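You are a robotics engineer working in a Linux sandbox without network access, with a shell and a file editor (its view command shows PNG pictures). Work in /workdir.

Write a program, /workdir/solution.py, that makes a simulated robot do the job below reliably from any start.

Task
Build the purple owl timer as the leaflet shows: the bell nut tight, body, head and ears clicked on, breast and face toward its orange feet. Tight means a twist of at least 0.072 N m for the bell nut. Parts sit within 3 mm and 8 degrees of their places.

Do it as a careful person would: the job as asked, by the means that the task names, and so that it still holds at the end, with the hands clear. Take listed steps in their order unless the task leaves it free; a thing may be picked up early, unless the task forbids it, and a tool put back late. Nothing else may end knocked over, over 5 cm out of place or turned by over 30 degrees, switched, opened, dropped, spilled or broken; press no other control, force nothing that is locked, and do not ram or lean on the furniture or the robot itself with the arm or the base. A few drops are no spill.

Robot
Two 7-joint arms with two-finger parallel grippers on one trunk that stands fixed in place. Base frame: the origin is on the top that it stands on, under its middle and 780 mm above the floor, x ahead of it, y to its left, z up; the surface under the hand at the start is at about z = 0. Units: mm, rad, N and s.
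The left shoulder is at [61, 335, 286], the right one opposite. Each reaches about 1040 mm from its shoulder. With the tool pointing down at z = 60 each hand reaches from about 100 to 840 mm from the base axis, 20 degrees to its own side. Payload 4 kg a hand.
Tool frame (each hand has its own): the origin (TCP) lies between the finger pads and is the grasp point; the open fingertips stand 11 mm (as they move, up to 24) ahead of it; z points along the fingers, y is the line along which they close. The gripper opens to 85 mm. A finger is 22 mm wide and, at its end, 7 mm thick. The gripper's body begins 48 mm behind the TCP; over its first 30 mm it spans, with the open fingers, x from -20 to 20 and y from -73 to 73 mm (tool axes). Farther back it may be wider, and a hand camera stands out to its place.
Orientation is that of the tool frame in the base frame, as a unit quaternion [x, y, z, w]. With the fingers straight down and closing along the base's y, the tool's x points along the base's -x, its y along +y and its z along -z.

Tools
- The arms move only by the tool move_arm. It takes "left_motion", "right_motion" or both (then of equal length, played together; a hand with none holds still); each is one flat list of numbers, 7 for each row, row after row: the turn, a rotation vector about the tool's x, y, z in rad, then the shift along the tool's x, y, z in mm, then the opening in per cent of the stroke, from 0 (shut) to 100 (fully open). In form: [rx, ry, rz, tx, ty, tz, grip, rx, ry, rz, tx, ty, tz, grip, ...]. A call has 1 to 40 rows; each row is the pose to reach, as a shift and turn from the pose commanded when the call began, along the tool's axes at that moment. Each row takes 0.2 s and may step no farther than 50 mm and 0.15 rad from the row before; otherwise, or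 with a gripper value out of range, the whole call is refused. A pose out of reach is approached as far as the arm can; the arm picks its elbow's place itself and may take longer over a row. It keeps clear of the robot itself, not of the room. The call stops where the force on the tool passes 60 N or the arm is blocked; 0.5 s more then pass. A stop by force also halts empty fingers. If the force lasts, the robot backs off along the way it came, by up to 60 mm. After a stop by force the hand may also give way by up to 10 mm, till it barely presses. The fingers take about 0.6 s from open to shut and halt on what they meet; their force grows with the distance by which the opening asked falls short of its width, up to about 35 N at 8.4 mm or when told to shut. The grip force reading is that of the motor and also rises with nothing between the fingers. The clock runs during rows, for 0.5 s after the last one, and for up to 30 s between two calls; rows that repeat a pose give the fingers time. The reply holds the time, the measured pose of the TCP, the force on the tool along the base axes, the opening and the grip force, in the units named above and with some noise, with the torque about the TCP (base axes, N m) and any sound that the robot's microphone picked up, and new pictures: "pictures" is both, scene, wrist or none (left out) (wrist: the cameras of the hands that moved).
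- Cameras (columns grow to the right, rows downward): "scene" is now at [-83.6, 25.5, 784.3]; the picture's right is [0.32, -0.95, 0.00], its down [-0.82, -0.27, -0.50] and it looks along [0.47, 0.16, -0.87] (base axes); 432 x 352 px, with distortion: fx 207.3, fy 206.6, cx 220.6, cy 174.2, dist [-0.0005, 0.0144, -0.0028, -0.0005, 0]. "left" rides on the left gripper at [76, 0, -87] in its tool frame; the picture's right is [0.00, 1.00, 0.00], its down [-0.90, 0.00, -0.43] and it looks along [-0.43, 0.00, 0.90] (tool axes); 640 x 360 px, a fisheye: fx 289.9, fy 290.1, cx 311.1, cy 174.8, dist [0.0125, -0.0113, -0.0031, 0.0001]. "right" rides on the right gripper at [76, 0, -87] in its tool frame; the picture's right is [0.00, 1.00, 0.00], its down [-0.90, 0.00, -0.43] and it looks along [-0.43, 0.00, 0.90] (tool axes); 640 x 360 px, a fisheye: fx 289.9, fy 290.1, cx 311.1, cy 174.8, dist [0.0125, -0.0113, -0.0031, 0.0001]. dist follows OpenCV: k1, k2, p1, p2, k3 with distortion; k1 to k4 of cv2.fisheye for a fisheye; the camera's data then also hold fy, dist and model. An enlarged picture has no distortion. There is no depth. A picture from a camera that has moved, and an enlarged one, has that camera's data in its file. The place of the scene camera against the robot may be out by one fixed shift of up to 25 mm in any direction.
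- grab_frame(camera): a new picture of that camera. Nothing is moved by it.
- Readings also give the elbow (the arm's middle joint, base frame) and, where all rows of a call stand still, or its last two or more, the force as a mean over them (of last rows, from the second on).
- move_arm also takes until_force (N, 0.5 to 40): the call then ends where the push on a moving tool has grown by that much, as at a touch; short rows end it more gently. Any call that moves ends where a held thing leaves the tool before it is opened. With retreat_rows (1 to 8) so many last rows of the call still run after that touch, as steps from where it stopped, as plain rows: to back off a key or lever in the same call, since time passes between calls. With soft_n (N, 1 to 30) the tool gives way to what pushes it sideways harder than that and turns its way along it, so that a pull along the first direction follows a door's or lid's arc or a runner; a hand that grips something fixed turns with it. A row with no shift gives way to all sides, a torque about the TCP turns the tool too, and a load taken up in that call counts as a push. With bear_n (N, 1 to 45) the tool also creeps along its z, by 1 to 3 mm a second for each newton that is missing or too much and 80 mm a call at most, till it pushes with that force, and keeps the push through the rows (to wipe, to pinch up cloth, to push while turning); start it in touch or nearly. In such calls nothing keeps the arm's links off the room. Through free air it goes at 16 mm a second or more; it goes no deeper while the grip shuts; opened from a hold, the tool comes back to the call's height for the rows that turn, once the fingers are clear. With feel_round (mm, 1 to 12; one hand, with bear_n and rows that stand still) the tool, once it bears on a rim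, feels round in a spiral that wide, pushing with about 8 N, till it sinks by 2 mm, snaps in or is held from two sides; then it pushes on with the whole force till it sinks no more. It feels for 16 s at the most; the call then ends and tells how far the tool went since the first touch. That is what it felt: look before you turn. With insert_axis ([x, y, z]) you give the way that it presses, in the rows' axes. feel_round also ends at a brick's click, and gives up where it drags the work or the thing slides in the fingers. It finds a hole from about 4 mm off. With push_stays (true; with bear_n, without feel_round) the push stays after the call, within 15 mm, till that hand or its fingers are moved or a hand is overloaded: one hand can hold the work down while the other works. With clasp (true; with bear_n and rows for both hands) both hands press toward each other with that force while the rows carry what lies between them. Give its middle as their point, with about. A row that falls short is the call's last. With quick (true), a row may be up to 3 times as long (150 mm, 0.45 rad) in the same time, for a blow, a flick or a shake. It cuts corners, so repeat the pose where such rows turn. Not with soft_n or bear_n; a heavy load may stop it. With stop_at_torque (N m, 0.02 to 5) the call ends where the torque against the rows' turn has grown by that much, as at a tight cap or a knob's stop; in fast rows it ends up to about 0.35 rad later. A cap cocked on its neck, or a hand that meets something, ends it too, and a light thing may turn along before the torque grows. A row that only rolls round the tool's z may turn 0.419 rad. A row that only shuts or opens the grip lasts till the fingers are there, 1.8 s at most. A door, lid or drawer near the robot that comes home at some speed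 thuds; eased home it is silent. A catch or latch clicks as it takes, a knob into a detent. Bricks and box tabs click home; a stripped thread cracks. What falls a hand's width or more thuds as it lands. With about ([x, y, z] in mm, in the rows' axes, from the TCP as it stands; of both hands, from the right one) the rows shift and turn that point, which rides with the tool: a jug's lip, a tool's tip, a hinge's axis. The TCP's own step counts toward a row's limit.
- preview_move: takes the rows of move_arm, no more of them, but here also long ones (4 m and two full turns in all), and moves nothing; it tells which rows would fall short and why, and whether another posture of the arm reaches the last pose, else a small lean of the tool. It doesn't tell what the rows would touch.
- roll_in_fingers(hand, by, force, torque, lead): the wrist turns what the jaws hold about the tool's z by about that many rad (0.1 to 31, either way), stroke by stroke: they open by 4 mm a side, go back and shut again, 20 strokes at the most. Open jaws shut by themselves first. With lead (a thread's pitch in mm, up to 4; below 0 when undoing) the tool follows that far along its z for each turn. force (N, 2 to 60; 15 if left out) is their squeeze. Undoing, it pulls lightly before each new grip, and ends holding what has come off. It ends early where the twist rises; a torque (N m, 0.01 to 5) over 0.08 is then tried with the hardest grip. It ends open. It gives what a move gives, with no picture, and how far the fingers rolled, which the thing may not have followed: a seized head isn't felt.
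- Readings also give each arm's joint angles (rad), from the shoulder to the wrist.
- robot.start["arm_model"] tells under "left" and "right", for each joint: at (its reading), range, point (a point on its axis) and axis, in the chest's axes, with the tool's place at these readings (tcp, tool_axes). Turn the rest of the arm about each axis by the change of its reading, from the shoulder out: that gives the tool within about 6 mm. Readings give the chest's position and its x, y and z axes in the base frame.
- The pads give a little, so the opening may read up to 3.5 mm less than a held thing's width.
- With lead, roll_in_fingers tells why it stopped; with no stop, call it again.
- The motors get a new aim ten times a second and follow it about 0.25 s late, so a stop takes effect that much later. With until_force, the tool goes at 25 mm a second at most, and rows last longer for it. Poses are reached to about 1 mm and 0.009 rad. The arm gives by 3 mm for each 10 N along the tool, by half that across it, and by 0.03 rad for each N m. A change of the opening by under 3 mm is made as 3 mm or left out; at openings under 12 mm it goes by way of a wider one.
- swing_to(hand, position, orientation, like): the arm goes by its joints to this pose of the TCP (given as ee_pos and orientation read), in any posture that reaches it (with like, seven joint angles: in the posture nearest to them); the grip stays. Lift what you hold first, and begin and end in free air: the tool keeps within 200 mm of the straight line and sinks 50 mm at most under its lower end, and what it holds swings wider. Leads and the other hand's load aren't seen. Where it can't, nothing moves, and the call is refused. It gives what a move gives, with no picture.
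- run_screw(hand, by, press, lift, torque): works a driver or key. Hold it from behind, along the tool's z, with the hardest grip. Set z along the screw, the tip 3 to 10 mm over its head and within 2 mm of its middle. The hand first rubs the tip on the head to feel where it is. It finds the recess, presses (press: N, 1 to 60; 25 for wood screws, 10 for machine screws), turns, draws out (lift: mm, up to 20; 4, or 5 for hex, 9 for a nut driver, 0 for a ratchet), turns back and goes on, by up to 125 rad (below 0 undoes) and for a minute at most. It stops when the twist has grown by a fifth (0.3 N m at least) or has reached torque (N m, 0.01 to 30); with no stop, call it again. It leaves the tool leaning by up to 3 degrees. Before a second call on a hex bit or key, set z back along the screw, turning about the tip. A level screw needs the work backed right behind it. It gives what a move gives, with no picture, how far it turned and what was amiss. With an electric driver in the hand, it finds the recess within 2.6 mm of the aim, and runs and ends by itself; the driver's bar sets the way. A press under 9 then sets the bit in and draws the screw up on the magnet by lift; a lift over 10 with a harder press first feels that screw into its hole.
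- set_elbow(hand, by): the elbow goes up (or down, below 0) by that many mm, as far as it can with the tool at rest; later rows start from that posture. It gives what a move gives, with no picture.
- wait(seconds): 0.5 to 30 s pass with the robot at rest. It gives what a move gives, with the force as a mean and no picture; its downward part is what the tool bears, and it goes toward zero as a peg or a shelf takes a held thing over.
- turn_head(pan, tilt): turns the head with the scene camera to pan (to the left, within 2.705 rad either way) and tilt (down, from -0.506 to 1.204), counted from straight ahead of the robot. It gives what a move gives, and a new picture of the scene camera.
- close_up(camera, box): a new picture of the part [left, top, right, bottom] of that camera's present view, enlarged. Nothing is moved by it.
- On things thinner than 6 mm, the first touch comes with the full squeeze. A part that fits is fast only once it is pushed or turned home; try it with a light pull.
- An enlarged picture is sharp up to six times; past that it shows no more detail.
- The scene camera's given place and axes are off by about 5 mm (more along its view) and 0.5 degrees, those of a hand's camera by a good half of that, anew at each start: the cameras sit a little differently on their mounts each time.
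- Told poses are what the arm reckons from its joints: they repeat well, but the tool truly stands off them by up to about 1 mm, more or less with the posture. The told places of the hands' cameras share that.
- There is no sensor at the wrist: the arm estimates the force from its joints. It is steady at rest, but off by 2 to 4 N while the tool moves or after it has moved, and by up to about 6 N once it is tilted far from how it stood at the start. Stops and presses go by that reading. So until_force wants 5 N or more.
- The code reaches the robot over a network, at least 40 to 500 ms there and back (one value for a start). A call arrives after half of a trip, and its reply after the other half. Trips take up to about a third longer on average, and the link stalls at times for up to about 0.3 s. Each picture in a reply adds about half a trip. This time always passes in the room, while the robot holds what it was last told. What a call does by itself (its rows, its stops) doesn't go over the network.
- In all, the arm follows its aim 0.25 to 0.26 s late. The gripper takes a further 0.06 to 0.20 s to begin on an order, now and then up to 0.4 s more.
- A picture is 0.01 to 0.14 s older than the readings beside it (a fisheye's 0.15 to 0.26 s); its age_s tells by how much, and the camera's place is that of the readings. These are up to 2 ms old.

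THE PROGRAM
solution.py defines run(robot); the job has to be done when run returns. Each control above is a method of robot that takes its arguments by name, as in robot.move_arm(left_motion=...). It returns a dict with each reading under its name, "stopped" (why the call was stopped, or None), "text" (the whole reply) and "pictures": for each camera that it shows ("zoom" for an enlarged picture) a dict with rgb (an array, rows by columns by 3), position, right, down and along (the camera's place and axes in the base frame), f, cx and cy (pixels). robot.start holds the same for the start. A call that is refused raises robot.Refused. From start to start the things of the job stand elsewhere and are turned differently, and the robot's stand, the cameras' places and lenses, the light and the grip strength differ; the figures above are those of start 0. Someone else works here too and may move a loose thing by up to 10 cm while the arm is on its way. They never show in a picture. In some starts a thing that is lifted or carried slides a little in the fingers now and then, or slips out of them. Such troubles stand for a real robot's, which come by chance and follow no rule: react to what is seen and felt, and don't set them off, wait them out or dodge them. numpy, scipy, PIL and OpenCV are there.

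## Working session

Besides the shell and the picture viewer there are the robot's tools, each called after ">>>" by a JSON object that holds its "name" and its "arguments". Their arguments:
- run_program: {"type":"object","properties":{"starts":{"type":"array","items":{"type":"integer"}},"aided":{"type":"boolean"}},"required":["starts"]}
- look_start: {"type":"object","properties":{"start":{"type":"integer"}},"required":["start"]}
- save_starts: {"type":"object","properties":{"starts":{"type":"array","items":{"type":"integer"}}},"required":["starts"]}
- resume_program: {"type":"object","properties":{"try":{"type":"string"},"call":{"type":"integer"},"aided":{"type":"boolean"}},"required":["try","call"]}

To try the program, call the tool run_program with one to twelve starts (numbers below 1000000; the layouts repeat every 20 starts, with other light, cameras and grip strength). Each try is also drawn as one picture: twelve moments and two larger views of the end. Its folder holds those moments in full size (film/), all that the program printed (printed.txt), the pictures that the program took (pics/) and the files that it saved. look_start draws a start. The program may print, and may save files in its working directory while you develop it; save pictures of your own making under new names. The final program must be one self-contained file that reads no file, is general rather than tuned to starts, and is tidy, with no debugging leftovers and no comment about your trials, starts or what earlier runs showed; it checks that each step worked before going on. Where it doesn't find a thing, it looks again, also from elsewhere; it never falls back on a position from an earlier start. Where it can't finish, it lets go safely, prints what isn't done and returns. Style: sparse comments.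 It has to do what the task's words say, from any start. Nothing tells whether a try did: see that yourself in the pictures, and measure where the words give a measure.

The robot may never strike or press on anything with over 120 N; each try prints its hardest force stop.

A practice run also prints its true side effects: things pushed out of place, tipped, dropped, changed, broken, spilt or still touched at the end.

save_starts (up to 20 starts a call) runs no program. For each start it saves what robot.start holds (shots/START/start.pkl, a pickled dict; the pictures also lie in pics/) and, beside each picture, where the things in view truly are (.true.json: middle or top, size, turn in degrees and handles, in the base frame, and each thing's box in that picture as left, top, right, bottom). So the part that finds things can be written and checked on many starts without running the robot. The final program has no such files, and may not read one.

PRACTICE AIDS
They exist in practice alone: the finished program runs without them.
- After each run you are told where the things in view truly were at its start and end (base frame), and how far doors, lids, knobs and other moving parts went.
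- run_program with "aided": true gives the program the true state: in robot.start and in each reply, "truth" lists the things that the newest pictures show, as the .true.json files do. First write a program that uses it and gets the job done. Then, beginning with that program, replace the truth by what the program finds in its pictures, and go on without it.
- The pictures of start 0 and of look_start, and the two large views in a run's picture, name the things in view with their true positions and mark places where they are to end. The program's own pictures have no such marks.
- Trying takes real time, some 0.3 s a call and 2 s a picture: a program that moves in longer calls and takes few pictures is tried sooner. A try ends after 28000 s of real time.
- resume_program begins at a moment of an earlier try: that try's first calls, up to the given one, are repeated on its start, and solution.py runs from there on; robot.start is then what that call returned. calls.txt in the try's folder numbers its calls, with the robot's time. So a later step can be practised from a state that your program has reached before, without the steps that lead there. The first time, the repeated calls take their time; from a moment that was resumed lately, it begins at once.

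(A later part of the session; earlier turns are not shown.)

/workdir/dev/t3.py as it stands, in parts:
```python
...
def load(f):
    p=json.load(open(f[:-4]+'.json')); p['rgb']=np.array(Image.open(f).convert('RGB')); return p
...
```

```bash
cd /workdir; cat src/f_job.py; cat dev/debug.py; cat dev/build.sh dev/log.sh dev/mont.py dev/t4.py; ls runs shots; ls /tmp/src_old; cat solution.py | tail -50
```

```text
# ---------------------------------------------------------------- the job

TILTS = np.radians([0, 6, 12, 18, 24])


class Job:
    def __init__(self, robot):
        self.robot = robot
        self.hands = [Hand(robot, side) for side in ("left", "right")]
        self.parts = leaflet()
        self.base, self.hand = self.parts[0], None

    @property
    def board(self):
        return self.base.pose[2, 3]

    def obstacles(self, but=None):
        return np.concatenate([apply(p.pose, p.shape.cloud) for p in self.parts if p is not but and p.pose is not None])

    def free_place(self, but=None):
        """A bare place on the board, in front of the base."""
        points = self.obstacles(but)[::5, :2]
        places = apply(self.base.pose, [(x, y, 0) for x in range(-130, -50, 10) for y in range(-60, 130, 10)])
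        room = [min(norm(points - p[:2], axis=1).min(), 60) - 0.05 * norm(p - self.base.pose[:3, 3]) for p in places]
        return places[np.argmax(room)]

    def use(self, hand):
        """Parks the other arm and makes this one the working hand."""
        if hand is self.hand:
            return
        for other in self.hands:
            if other is not hand:
                park = np.r_[PARKS[other.side], other.easy_yaw(np.array(PARKS[other.side])), 0]
                other.go(above(other.spot, max(0, 260 - other.spot[2])), park, rest=0)
        self.hand = hand
        if hand.mount is None:
            place = self.free_place()
            self.travel(np.r_[place + (0, 0, 95), -np.pi, 0] + (50, 0, 0, 0, 0), opening=85)
            print("calibration", hand.calibrate())

    def route(self, start, end, held=None):
        """The stops of a way that passes over everything between two spots."""
        points = self.obstacles(held)
        way = np.linspace(start, end, 2 + int(norm(end[:2] - start[:2]) / 40))
        tilt = max(abs(start[4]), abs(end[4]))
        under = 36 + 12 * tilt + (held.hold if held else 0)
        wide = max(held.radius + 12, held.width / 2 + 32) if held else 75
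        needs = []
        for a, b in itertools.pairwise(way[:, :2]):
            along = np.clip((points[:, :2] - a) @ (b - a) / (norm(b - a) ** 2 + 1e-9), 0, 1)
            aside = norm(points[:, :2] - a - along[:, None] * (b - a), axis=1)
            needs.append(max(points[aside < wide, 2].max(initial=self.board + (4 if held else 60)) + under,
                             points[aside < 130, 2].max(initial=0) - 50 + 110 * tilt))
        needs = np.maximum([max(start[2], needs[0]), *needs], [*needs, max(end[2], needs[-1])])
        way[:, 2] = np.minimum(np.maximum.accumulate(needs), np.maximum.accumulate(needs[::-1])[::-1])
        return [way[0], *way, way[-1], end]

    def travel(self, end, held=None, **options):
        self.hand.go(*self.route(self.hand.spot, end, held), **options)

    def view(self, part, margin=10):
        return self.hand.look(apply(part.pose, part.height / 2 * Z), np.hypot(part.radius, part.height / 2) + margin)

    def among(self, view, part):
        """The view, with the other parts near part as things that may hide it."""
        view.blockers[1:] = [(p.shape, p.pose) for p in self.parts
                             if p is not part and p.pose is not None and norm(p.pose[:2, 3] - part.pose[:2, 3]) < 110]
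        return view

    def measure(self, part, view, shift):
        """Takes part's pose from the view, if it is there. What is fitted to it goes along."""
        turn = 0.12 * (part.grips is not None)
        seen, score = fit(self.among(view, part), part.shape, part.pose, (shift, shift, 0, 0, 0, turn),
                          (9, 9, 0, 0, 0, 3 * turn), step=1 if part.radius > 27 else 0.5)
        print(part.name, "seen", seen[:3, 3].round(1), round(np.degrees(yaw_of(seen)), 1), round(score, 2))
        if score > 0.33:
            change = seen @ inv(part.pose)
            for p in [p for p in self.parts if p.fitted] if part.fitted else [part]:
                p.pose = change @ p.pose
        return score > 0.33

    def options(self, part, T, tilt, opening, drops):
        """For each yaw at which part can be held at T: the cost, the yaw and the height at which to let go."""
        points = self.obstacles(part)
        points = points[(norm(points[:, :2] - T[:2, 3], axis=1) < 125) & (points[:, 2] > T[2, 3] + part.hold - 8)]
        out = []
        for yaw in yaw_of(T) + (ANY_YAW if part.grips is None else part.grips):
            gaps = [clearance(tool_at(above(part.spot(T, yaw, tilt), drop)), opening, points) for drop in drops]
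            cost, drop = min((8 / (gap + 0.01) + 0.2 * (drop - drops[0]), drop) for gap, drop in zip(gaps, drops))
            out.append((cost, yaw, drop))
        return out

    def plan(self, part, target, tilts=TILTS, drops=(0,)):
        """Chooses the hand; returns its spots for taking part and for letting it go at target, or None."""
        plans = []
        for tilt in tilts:
            if plans and min(p[0] for p in plans) < 12 * tilt + 2:
                break
            ends = ((part.pose, self.options(part, part.pose, tilt, part.width + 12, (0,))),
                    (target, self.options(part, target, tilt, part.width + 5, drops)))
            for hand in self.hands:
                picks, puts = [], []
                for found, (T, options) in zip((picks, puts), ends):
                    easy = hand.easy_yaw(T[:3, 3])
                    for cost, yaw, drop in options:
                        spot = above(part.spot(T, easy + wrap(yaw - easy), tilt), drop)
                        strain = max(hand.strain(spot), hand.strain(above(spot, 60)))
                        found.append((cost + 4 * strain if strain < 1 else np.inf, spot, drop))
                pairs = zip(picks, puts) if part.grips is not None else itertools.product(picks, puts)
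                for (a, pick, _), (b, put, drop) in pairs:
                    if a + b < 16:
                        turn = abs(put[3] - pick[3])
                        extra = 0.2 * abs(pick[3] - hand.spot[3]) + 0.3 * turn + (turn > 0.06) + (hand is not self.hand)
                        plans.append((a + b + 12 * tilt + extra, hand, pick, put, drop))
        plans.sort(key=lambda p: p[0])
        for _ in range(10):
            if not plans:
                break
            cost, hand, pick, put, drop = plans[0]
            self.use(hand)
            if hand.reaches(*self.route(hand.spot, pick), *self.route(pick, put, part)):
                print(part.name, "plan", round(cost, 1), hand.side, pick.round(2), put.round(2), drop)
                return pick, put, drop
            plans = [p for p in plans if p[1] is not hand or abs(p[2][3:] - pick[3:]) @ (1, 3) > 0.3]
        return None

    def pick(self, part, spot):
        """Takes part and returns its pose in the tool's frame."""
        hand, before = self.hand, part.pose
        self.travel(above(spot, part.height - part.hold + 22), opening=part.width + 14)
        if not self.measure(part, self.view(part), 6):
            raise Trouble(f"the {part.name} is not where it was")
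        spot = part.spot(part.pose, spot[3] + wrap(yaw_of(part.pose) - yaw_of(before)), spot[4])
        hand.go(above(spot, part.height - part.hold + 8), rest=0)
        if hand.lower(spot, 9, 5) > 2.5:
            raise Trouble(f"the hand met something on its way down to the {part.name}")
        if not -4 < hand.shut() - part.width < 2:
            raise Trouble(f"the fingers missed the {part.name}")
        grasp = inv(hand.tool) @ part.pose
        grasp[1, 3] = 0
        self.in_hand(part, grasp)
        return grasp

    def in_hand(self, part, grasp):
        part.pose = self.hand.tool @ grasp
        view = self.view(part, 6)
        pinch = view.tool @ pose((fingertip(part.width) - 4) * Z)
        turn = 0.1 * (part.grips is not None and part.width > 10)
        same = fit(view, part.shape, view.tool @ grasp, (0, 0, 0, 0, 0, 0), (0.4, 0.4, 0.4, 0, 0, turn / 5), frame=pinch)[1]
        seen, score = fit(view, part.shape, view.tool @ grasp, (4, 0, 4, 0, 0.15, 0), (3, 0.4, 3, 0, 0.1, turn),
                          frame=pinch, step=1 if part.radius > 27 else 0.6)
        change = inv(pinch) @ seen @ inv(view.tool @ grasp) @ pinch
        print(part.name, "in hand", change[:3, 3].round(2), np.degrees(turn_of(change)).round(1), round(score, 2), "same", round(same, 2), "SLID?" * int(score > same + 0.1))
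        return inv(view.tool) @ seen

    def let_go(self, part):
        self.hand.move(opening=max(part.width + 5, 13), rest=2)
        self.hand.move(above(self.hand.spot, part.height - part.hold + 4), pace=8, rest=0)

    def set_down(self, part, spot):
        self.travel(above(spot, 14), part)
        self.hand.lower(above(spot, -2), 6)
        self.let_go(part)

    def fit_part(self, part):
        plan = self.plan(part, part.place, TILTS[:1] if "nut" in part.name else TILTS, part.drops)
        if plan is None:
            stand = pose(self.free_place(part))
            plan = self.plan(part, stand)
            if plan is None:
                raise Trouble(f"no arm reaches the {part.name}")
            self.pick(part, plan[0])
            self.set_down(part, plan[1])
            part.pose = stand
            return
        pick, put, drop = plan
        hand, parent = self.hand, part.parent
        grasp = self.pick(part, pick)
        points = self.obstacles(part)
        under = points[norm(points[:, :2] - part.place[:2, 3], axis=1) < part.radius + 3]
        entry = under[:, 2].max() - part.place[2, 3]
        ahead = (30 + part.radius / 3 - 100 * put[4]) * np.array([np.cos(put[3]), np.sin(put[3]), 0, 0, 0])
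        self.travel(above(put, entry - drop + 20) + ahead, part)
        part.pose = hand.tool @ grasp
        self.measure(parent, self.view(parent), 3)
        spot = np.r_[0, 0, 0, put[3:]]
        if part.grips is not None:
            spot[3] += wrap(yaw_of(part.place @ inv(grasp)) - spot[3])
        spot[:3] = part.place[:3, 3] - apply(tool_at(spot), grasp[:3, 3])
        self.travel(above(spot, entry + 6), part)
        self.in_hand(part, grasp)
        left = hand.lower(above(spot, drop - 2))
        print(part.name, "down to", (hand.tool[:3, 3] - spot[:3]).round(2), hand.reading("ft_force"))
        if part.push:
            hand.move(above(spot, -12), pace=1.5, until_force=part.push)
            print(part.name, "pushed to", (hand.tool[:3, 3] - spot[:3]).round(2), hand.reading("ft_force"))
            hand.move(above(hand.spot, 5))
        if "nut" in part.name:
            self.screw(part, spot)
        self.let_go(part)
        part.pose = part.place
        self.travel(above(spot, entry + 25), opening=70)
        view = self.view(parent, 15)
        self.measure(parent, view, 3)
        part.pose = part.place
        seen, score = fit(self.among(view, part), part.shape, part.pose, (1, 1, 12, 0, 0, 0),
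                          (0.7, 0.7, 9, 0.01, 0.01, 0.05 * (part.grips is not None)))
        print(part.name, "sits", (inv(part.place) @ seen)[:3, 3].round(2), np.degrees(turn_of(inv(part.place) @ seen)).round(1), round(score, 2))
        part.fitted = True

    def screw(self, part, spot):
        hand = self.hand
        for by, torque in [(16, 0.1)] * 6 + [(0.6, 0.14)]:
            if torque == 0.1 and hand.reply["stopped"] and "twist" in hand.reply["stopped"]:
                continue
            if hand.width > part.width + 3:
                hand.opening = hand.width
                hand.go(np.r_[spot[:2], spot[2] + 2.5, hand.spot[3:]], pace=3)
            hand.reply = self.robot.roll_in_fingers(hand=hand.side, by=by, lead=1.0, torque=torque, force=25)
            hand.resync()

    def build(self):
        self.survey()
        for part in self.parts:
            for _ in range(6):
                if part.fitted:
                    break
                try:
                    self.fit_part(part)
                except Trouble as trouble:
                    print("trouble:", trouble)
                    self.recover(part)
            else:
                raise Trouble("gave up")


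def run(robot):
    Job(robot).build()


# ---- development only
import pickle, time, sys
np.set_printoptions(precision=2, suppress=True, linewidth=200)
_fit, _n = fit, [0]


def fit(view, shape, T, *a, **k):
    t0 = time.process_time()
    found, score = _fit(view, shape, T, *a, **k)
    img = np.ascontiguousarray(view.rgb[:, :, ::-1])
    for P, c in ((T, (0, 0, 255)), (found, (0, 255, 0))):
        pts = view.edges(shape, P)[0]
        for u, v in view.project(apply(P, pts)):
            cv2.circle(img, (int(round(u * 4)), int(round(v * 4))), 4, c, -1, cv2.LINE_AA, 2)
    _n[0] += 1
    who = sys._getframe(1).f_code.co_name
    cv2.putText(img, f"{who} {score:.2f} {time.process_time() - t0:.1f}s", (5, 630), 0, 0.8, (255, 255, 255), 2)
    cv2.imwrite(f"fit{_n[0]:03d}.jpg", img)
    return found, score


class Spy:
    def __init__(self, robot):
        self.r, self.start, self.Refused, self.n = robot, robot.start, robot.Refused, 0

    def __getattr__(self, name):
        def call(**k):
            self.n += 1
            r = getattr(self.r, name)(**k)
            if name == "close_up":
                pickle.dump({a: b for a, b in r["pictures"]["zoom"].items() if a != "rgb"}, open(f"cam{self.n:03d}.pkl", "wb"))
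            elif name == "preview_move":
                if "short" in r["text"]:
                    print("   ", self.n, r["text"][:300])
            else:
                side = "left" if "left_motion" in k or k.get("hand") == "left" else "right"
                extra = {a: b for a, b in r.items() if not a.startswith(("left", "right", "chest", "head", "stopped in")) and a not in ("pictures", "truth", "text", "t") and b}
                print("   ", self.n, name, f"t={r.get('t')}", side[0], r.get(side + "_ee_pos"), "F", r.get(side + "_ft_force"), "w", r.get(side + "_width"), extra or "")
            return r
        return call


NAMES = {"base": ("timer base", 6), "spring barrel": ("spring barrel", 0), "bridge": ("gear bridge", -10.5), "bell": ("timer bell", 0),
         "body": ("owl body", 0), "head": ("owl head", 4), "wing": ("owl wing", 0), "ear": ("ear tuft", 0)}


def true_survey(self):
    things = list(self.robot.start.get("truth") or self.robot.r.grab_frame(camera="scene")["truth"])
    things = sorted(things, key=lambda t: -t["centre"][1])
    for p in self.parts:
        name, dx = NAMES.get(p.name, (p.name, 0))
        t = next((t for t in things if t["name"] == name), None)
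        if t is None:
            p.pose = pose(np.array([345, 62, 36]) + next((*(np.array(t["centre"][:2]) - (195, 222)), 0) for t in things if t["name"] == "gold gear"))
            continue
        things.remove(t)
        yaw = np.radians(t["yaw"] + 90)
        p.pose = pose((*t["centre"][:2], t["foot_top_z"][0]), yaw * Z) @ pose(dx * X)


def true_recover(self, part):
    hand = self.hand
    hand.move(opening=max(30, hand.width + 6), rest=2)
    hand.move(above(hand.spot, max(0, 230 - hand.spot[2])), opening=85)
    hand.move(pictures="both")
    name, dx = NAMES.get(part.name, (part.name, 0))
    things = [t for t in hand.reply["truth"] if t["name"] == name]
    if not things:
        hand.move(np.r_[hand.spot[:2], 300, hand.spot[3], 0.3], pictures="both")
        things = [t for t in hand.reply["truth"] if t["name"] == name]
    others = [p for p in self.parts if p.name == part.name and p is not part]
    if others and things:
        things = [max(things, key=lambda t: norm(others[0].pose[:2, 3] - t["centre"][:2]))]
    print("TRUE", things)
    if not things or things[0]["tilt"] > 10 or things[0]["foot_top_z"][0] > 38:
        print("LOST OR TIPPED: skipping")
        if things:
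            cv2.imwrite(f"tipped_{part.name}.jpg", hand.look(np.array(things[0]["centre"]), 50).rgb[:, :, ::-1])
        if part.name in ("body", "head"):
            raise Trouble("lost or tipped")
        self.parts = [p for p in self.parts if p is not part]
        part.fitted = True
        return
    t = things[0]
    part.pose = pose((*t["centre"][:2], t["foot_top_z"][0]), np.radians(t["yaw"] + 90) * Z) @ pose(dx * X)


if TRUTH:
    Job.survey = true_survey
    Job.recover = true_recover


def run(robot):
    job = Job(Spy(robot))
    try:
        job.build()
    except Trouble as e:
        print("TROUBLE", e)
#!/bin/bash
# usage: build.sh final | truth | debug
cd /workdir
cat src/[a-z]_*.py > solution.py
if [ "$1" != final ]; then
  [ "$1" = truth ] && echo -e "\nTRUTH = True" >> solution.py || echo -e "\nTRUTH = False" >> solution.py
  cat dev/debug.py >> solution.py
  [ -n "$2" ] && cat "$2" >> solution.py
fi
python -c "import solution"
#!/bin/bash
sed -e "s/; the commanded pose now lies on the row's line, as far along as the tool got//; s/the force on the tool changed by as much as was asked/FORCE/; s/move_arm //; s/; the commanded pose is now the measured one//" $1/printed.txt | cut -c1-260
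import sys
from PIL import Image, ImageDraw
out, cols, size = sys.argv[1], int(sys.argv[2]), int(sys.argv[3])
fs = sys.argv[4:]
ims=[Image.open(f).convert('RGB') for f in fs]
h=max(int(i.height*size/i.width) for i in ims)
W = Image.new('RGB', (size*cols, h*((len(fs)+cols-1)//cols)))
for k, (f,im) in enumerate(zip(fs,ims)):
    im = im.resize((size, int(im.height*size/im.width)), Image.LANCZOS)
    ImageDraw.Draw(im).text((3, 3), '/'.join(f.split('/')[-3:]).replace('runs/','').replace('pics/','')[:-4], fill='yellow')
    W.paste(im, (size*(k % cols), h*(k//cols)))
W.save(out)
import pickle,glob,time,sys
exec(''.join(open(f).read() for f in sorted(glob.glob('src/[a-d]_*.py'))))
np.set_printoptions(precision=1, suppress=True, linewidth=170)
out=pickle.load(open(sys.argv[1],'rb'))[0]
views=[View(*o) for o in out]
done=set()
for p in leaflet():
    if p.name in done: continue
    done.add(p.name); t0=time.time()
    c=sorted([x for v in views for x in detect(v,p,36,[0])],key=lambda x:-x[0])
    print(p.name.ljust(14),round(time.time()-t0,1),len(c),' | '.join(f"{s:.2f} {T[:2,3].round()} {np.degrees(yaw_of(T)):.0f}" for s,T in c[:6]))
runs:
002_start1
003_start0
004_start0
005_start0
006_start0
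007_start0
008_start0
008_start2
009_start0
010_start0
010_start1
010_start2
010_start3
011_start3
012_start3
013_start1
013_start10
013_start11
013_start14
013_start19
013_start2
013_start4
013_start5
013_start6
013_start7
013_start8
013_start9
014_start16
014_start7
015_start21
015_start29
015_start34
015_start36
015_start37
015_start38

shots:
0
1
10
11
12
13
14
15
16
17
18
19
2
3
4
5
6
7
8
9
a_core.py
b_view.py
c_hand.py
d_parts.py
f_job.py
    if not things:
        hand.move(np.r_[hand.spot[:2], 300, hand.spot[3], 0.3], pictures="both")
        things = [t for t in hand.reply["truth"] if t["name"] == name]
    others = [p for p in self.parts if p.name == part.name and p is not part]
    if others and things:
        things = [max(things, key=lambda t: norm(others[0].pose[:2, 3] - t["centre"][:2]))]
    print("TRUE", things)
    if not things or things[0]["tilt"] > 10 or things[0]["foot_top_z"][0] > 38:
        print("LOST OR TIPPED: skipping")
        if things:
            cv2.imwrite(f"tipped_{part.name}.jpg", hand.look(np.array(things[0]["centre"]), 50).rgb[:, :, ::-1])
        if part.name in ("body", "head"):
            raise Trouble("lost or tipped")
        self.parts = [p for p in self.parts if p is not part]
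        part.fitted = True
        return
    t = things[0]
    part.pose = pose((*t["centre"][:2], t["foot_top_z"][0]), np.radians(t["yaw"] + 90) * Z) @ pose(dx * X)


if TRUTH:
    Job.survey = true_survey
    Job.recover = true_recover


def run(robot):
    job = Job(Spy(robot))
    try:
        job.build()
    except Trouble as e:
        print("TROUBLE", e)

def run(robot):
    job = Job(robot)
    L, R = job.hands
    L.park(); R.park()
    pic = robot.start["pictures"]["scene"]
    logs = np.log(pic["rgb"].astype(float) + 15)
    v, u = np.nonzero((logs[..., 2] - logs[..., 1] > 0.3) & (logs[..., 0] - logs[..., 1] > 0.12))
    rays = np.c_[(u - pic["cx"]) / pic["f"], (v - pic["cy"]) / pic["f"], np.ones(len(u))] @ camera_of(pic)[:3, :3].T
    c = np.median(np.array(pic["position"]) - rays * pic["position"][2] / rays[:, 2:], 0)
    out = []
    for dx in (-170, -40):
        P = c + (dx, 0, 36)
        R.go(np.r_[P + (6, 0, 243), -np.pi, 0], rest=2)
        for dy in (-220, 0, 220):
            w = R.look(P + (0, dy, 0), 130)
            out.append((dict(rgb=w.rgb, f=w.f, cx=w.centre[0], cy=w.centre[1]), w.camera, w.tool, w.width))
    pickle.dump((out, robot.start["truth"], c), open("survey.pkl", "wb"))
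    print(len(u), c, L.reading("joint angles"), R.reading("joint angles"))
```

View /workdir/start0/pics/000_scene.png

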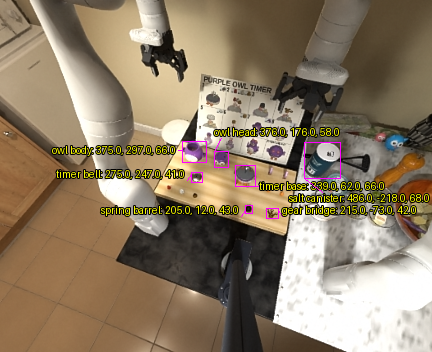

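```bash
cd /workdir; ls runs/015_start36 runs/015_start36/pics runs/015_start21; cat runs/015_start21/printed.txt | head -20; python - <<'E'
import json,glob
for s in range(20):
    d={}
    for f in glob.glob(f'shots/{s}/pics/*.true.json'):
        j=json.load(open(f))
        L=j if isinstance(j,list) else j.get('things',j)
        for t in L: d.setdefault(t['name'],set()).add(tuple(round(x) for x in t.get('centre',t.get('middle',[0,0,0]))))
    print(s,{k:sorted(v) for k,v in d.items() if k in('timer base','owl body','white gear','gear bridge','owl head')})
E
```

```text
runs/015_start21:
calls.txt
film
film.png
pics
printed.txt
solution.py

runs/015_start36:
calls.txt
film
film.png
pics
printed.txt
solution.py
survey.pkl

runs/015_start36/pics:
000_left.json
000_left.png
000_right.json
000_right.png
000_scene.json
000_scene.png
008_zoom.json
008_zoom.png
009_zoom.json
009_zoom.png
010_zoom.json
010_zoom.png
013_zoom.json
013_zoom.png
014_zoom.json
014_zoom.png
015_zoom.json
015_zoom.png
Traceback (most recent call last):
  File "solution.py", line 957, in run
    R.go(np.r_[P + (6, 0, 243), -np.pi, 0], rest=2)
    ~~~~^^^^^^^^^^^^^^^^^^^^^^^^^^^^^^^^^^^^^^^^^^^
  File "solution.py", line 508, in go
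    raise Trouble(f"the {self.side} arm fell short of {stops[-1][:3].round()}")
<run_path>.Trouble: the right arm fell short of [284. 319. 279.]
0 {'white gear': [(195, 277, 43)], 'gear bridge': [(215, -73, 42)], 'owl body': [(375, 297, 66)], 'owl head': [(376, 176, 58)], 'timer base': [(339, 62, 66)]}
1 {'white gear': [(195, 377, 43)], 'gear bridge': [(216, 27, 42)], 'owl body': [(375, 397, 66)], 'owl head': [(376, 276, 58)], 'timer base': [(339, 162, 66)]}
2 {'white gear': [(195, 277, 43)], 'gear bridge': [(216, -73, 42)], 'owl body': [(375, 297, 66)], 'owl head': [(376, 176, 58)]}
3 {'white gear': [(245, 277, 43)], 'gear bridge': [(265, -74, 42)], 'owl body': [(425, 297, 66)], 'owl head': [(426, 176, 58)], 'timer base': [(389, 62, 66)]}
4 {'white gear': [(245, 277, 43)], 'gear bridge': [(266, -73, 42)], 'owl body': [(425, 297, 66)], 'owl head': [(426, 176, 58)]}
5 {'white gear': [(245, 277, 43)], 'gear bridge': [(266, -73, 42)], 'owl body': [(425, 297, 66)], 'owl head': [(426, 176, 58)], 'timer base': [(389, 62, 66)]}
6 {'white gear': [(195, 277, 43)], 'gear bridge': [(216, -73, 42)], 'owl body': [(375, 297, 66)], 'owl head': [(376, 176, 58)], 'timer base': [(339, 62, 66)]}
7 {'white gear': [(195, 277, 43)], 'gear bridge': [(215, -73, 42)], 'owl body': [(375, 297, 66)], 'owl head': [(376, 176, 58)], 'timer base': [(339, 62, 66)]}
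8 {'white gear': [(245, 327, 43)], 'gear bridge': [(266, -24, 42)], 'owl body': [(425, 347, 66)], 'owl head': [(426, 226, 58)]}
9 {'white gear': [(195, 277, 43)], 'gear bridge': [(216, -73, 42)], 'owl body': [(375, 297, 66)], 'owl head': [(376, 176, 58)], 'timer base': [(339, 62, 66)]}
10 {'white gear': [(195, 277, 43)], 'gear bridge': [(215, -73, 42)], 'owl body': [(375, 297, 66)], 'owl head': [(376, 176, 58)], 'timer base': [(339, 62, 66)]}
11 {'white gear': [(195, 277, 43)], 'gear bridge': [(215, -73, 42)], 'owl body': [(375, 297, 66)], 'owl head': [(376, 176, 58)], 'timer base': [(339, 62, 66)]}
12 {'white gear': [(245, 327, 43)], 'gear bridge': [(266, -24, 42)], 'owl body': [(425, 347, 66)], 'owl head': [(426, 226, 58)], 'timer base': [(389, 112, 66)]}
13 {'white gear': [(195, 277, 43)], 'gear bridge': [(215, -73, 42)], 'owl body': [(375, 297, 66)], 'owl head': [(376, 176, 58)]}
14 {'white gear': [(245, 377, 43)], 'gear bridge': [(266, 26, 42)], 'owl body': [(425, 397, 66)], 'owl head': [(426, 276, 58)], 'timer base': [(389, 162, 66)]}
15 {'white gear': [(195, 277, 43)], 'gear bridge': [(216, -73, 42)], 'owl body': [(375, 297, 66)], 'owl head': [(376, 176, 58)], 'timer base': [(339, 62, 66)]}
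16 {'white gear': [(195, 277, 43)], 'gear bridge': [(215, -73, 42)], 'owl body': [(375, 297, 66)], 'owl head': [(376, 176, 58)], 'timer base': [(339, 62, 66)]}
17 {'white gear': [(195, 277, 43)], 'gear bridge': [(215, -73, 42)], 'owl body': [(375, 297, 66)], 'owl head': [(376, 176, 58)], 'timer base': [(339, 62, 66)]}
18 {'white gear': [(195, 277, 43)], 'gear bridge': [(215, -73, 42)], 'owl body': [(375, 297, 66)], 'owl head': [(376, 176, 58)]}
19 {'white gear': [(195, 327, 43)], 'gear bridge': [(216, -23, 42)], 'owl body': [(375, 347, 66)], 'owl head': [(376, 226, 58)], 'timer base': [(339, 112, 66)]}
```

```bash
cd /workdir; python dev/mont.py /tmp/m.png 3 500 runs/015_start36/pics/*zoom*.png 2>&1 | tail -1; python - <<'E'
import json,glob
print(open(glob.glob('/workdir/shots/0/pics/*scene*.true.json')[0]).read()[:1500])
E
```

```text
{"time_s": 0.0, "things": [{"name": "gold gear", "centre": [195.0, 222.0, 43.0], "size": [19.0, 18.0, 13.0], "yaw": -90.0, "tilt": 0, "foot_top_z": [36.0, 49.0]}, {"name": "white gear", "centre": [195.0, 277.0, 43.0], "size": [17.0, 16.0, 13.0], "yaw": -90.0, "tilt": 0, "foot_top_z": [36.0, 49.0]}, {"name": "red gear", "centre": [195.0, 332.0, 43.0], "size": [15.0, 14.0, 13.0], "yaw": -90.0, "tilt": 0, "foot_top_z": [36.0, 49.0]}, {"name": "spring barrel", "centre": [205.0, 12.0, 43.0], "size": [25.0, 24.0, 13.0], "yaw": -90.0, "tilt": 0, "foot_top_z": [36.0, 49.0], "box": [245, 205, 252, 213]}, {"name": "gear bridge", "centre": [215.0, -73.0, 42.0], "size": [44.0, 37.0, 12.0], "yaw": -90.0, "tilt": 0, "foot_top_z": [36.0, 48.0], "box": [266, 208, 278, 218]}, {"name": "timer bell", "centre": [275.0, 247.0, 41.0], "size": [43.0, 43.0, 10.0], "yaw": -90.0, "tilt": 0, "foot_top_z": [36.0, 46.0], "box": [191, 172, 202, 182]}, {"name": "owl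 wing", "centre": [385.0, -93.0, 59.0], "size": [6.0, 26.0, 46.0], "yaw": -90.0, "tilt": 0, "foot_top_z": [36.0, 82.0]}, {"name": "owl wing", "centre": [385.0, -33.0, 59.0], "size": [6.0, 26.0, 46.0], "yaw": -90.0, "tilt": 0, "foot_top_z": [36.0, 82.0]}, {"name": "bell nut", "centre": [275.0, 327.0, 42.0], "size": [18.0, 18.0, 11.0], "yaw": -90.0, "tilt": 0, "foot_top_z": [36.0, 47.0]}, {"name": "owl body", "centre": [375.0, 297.0, 66.0], "size": [102.0, 79.0, 60.0], "yaw": -90.0, "tilt": 0, "foot_top_z": [36.0, 96.0], "box": [182, 141, 206, 162
```

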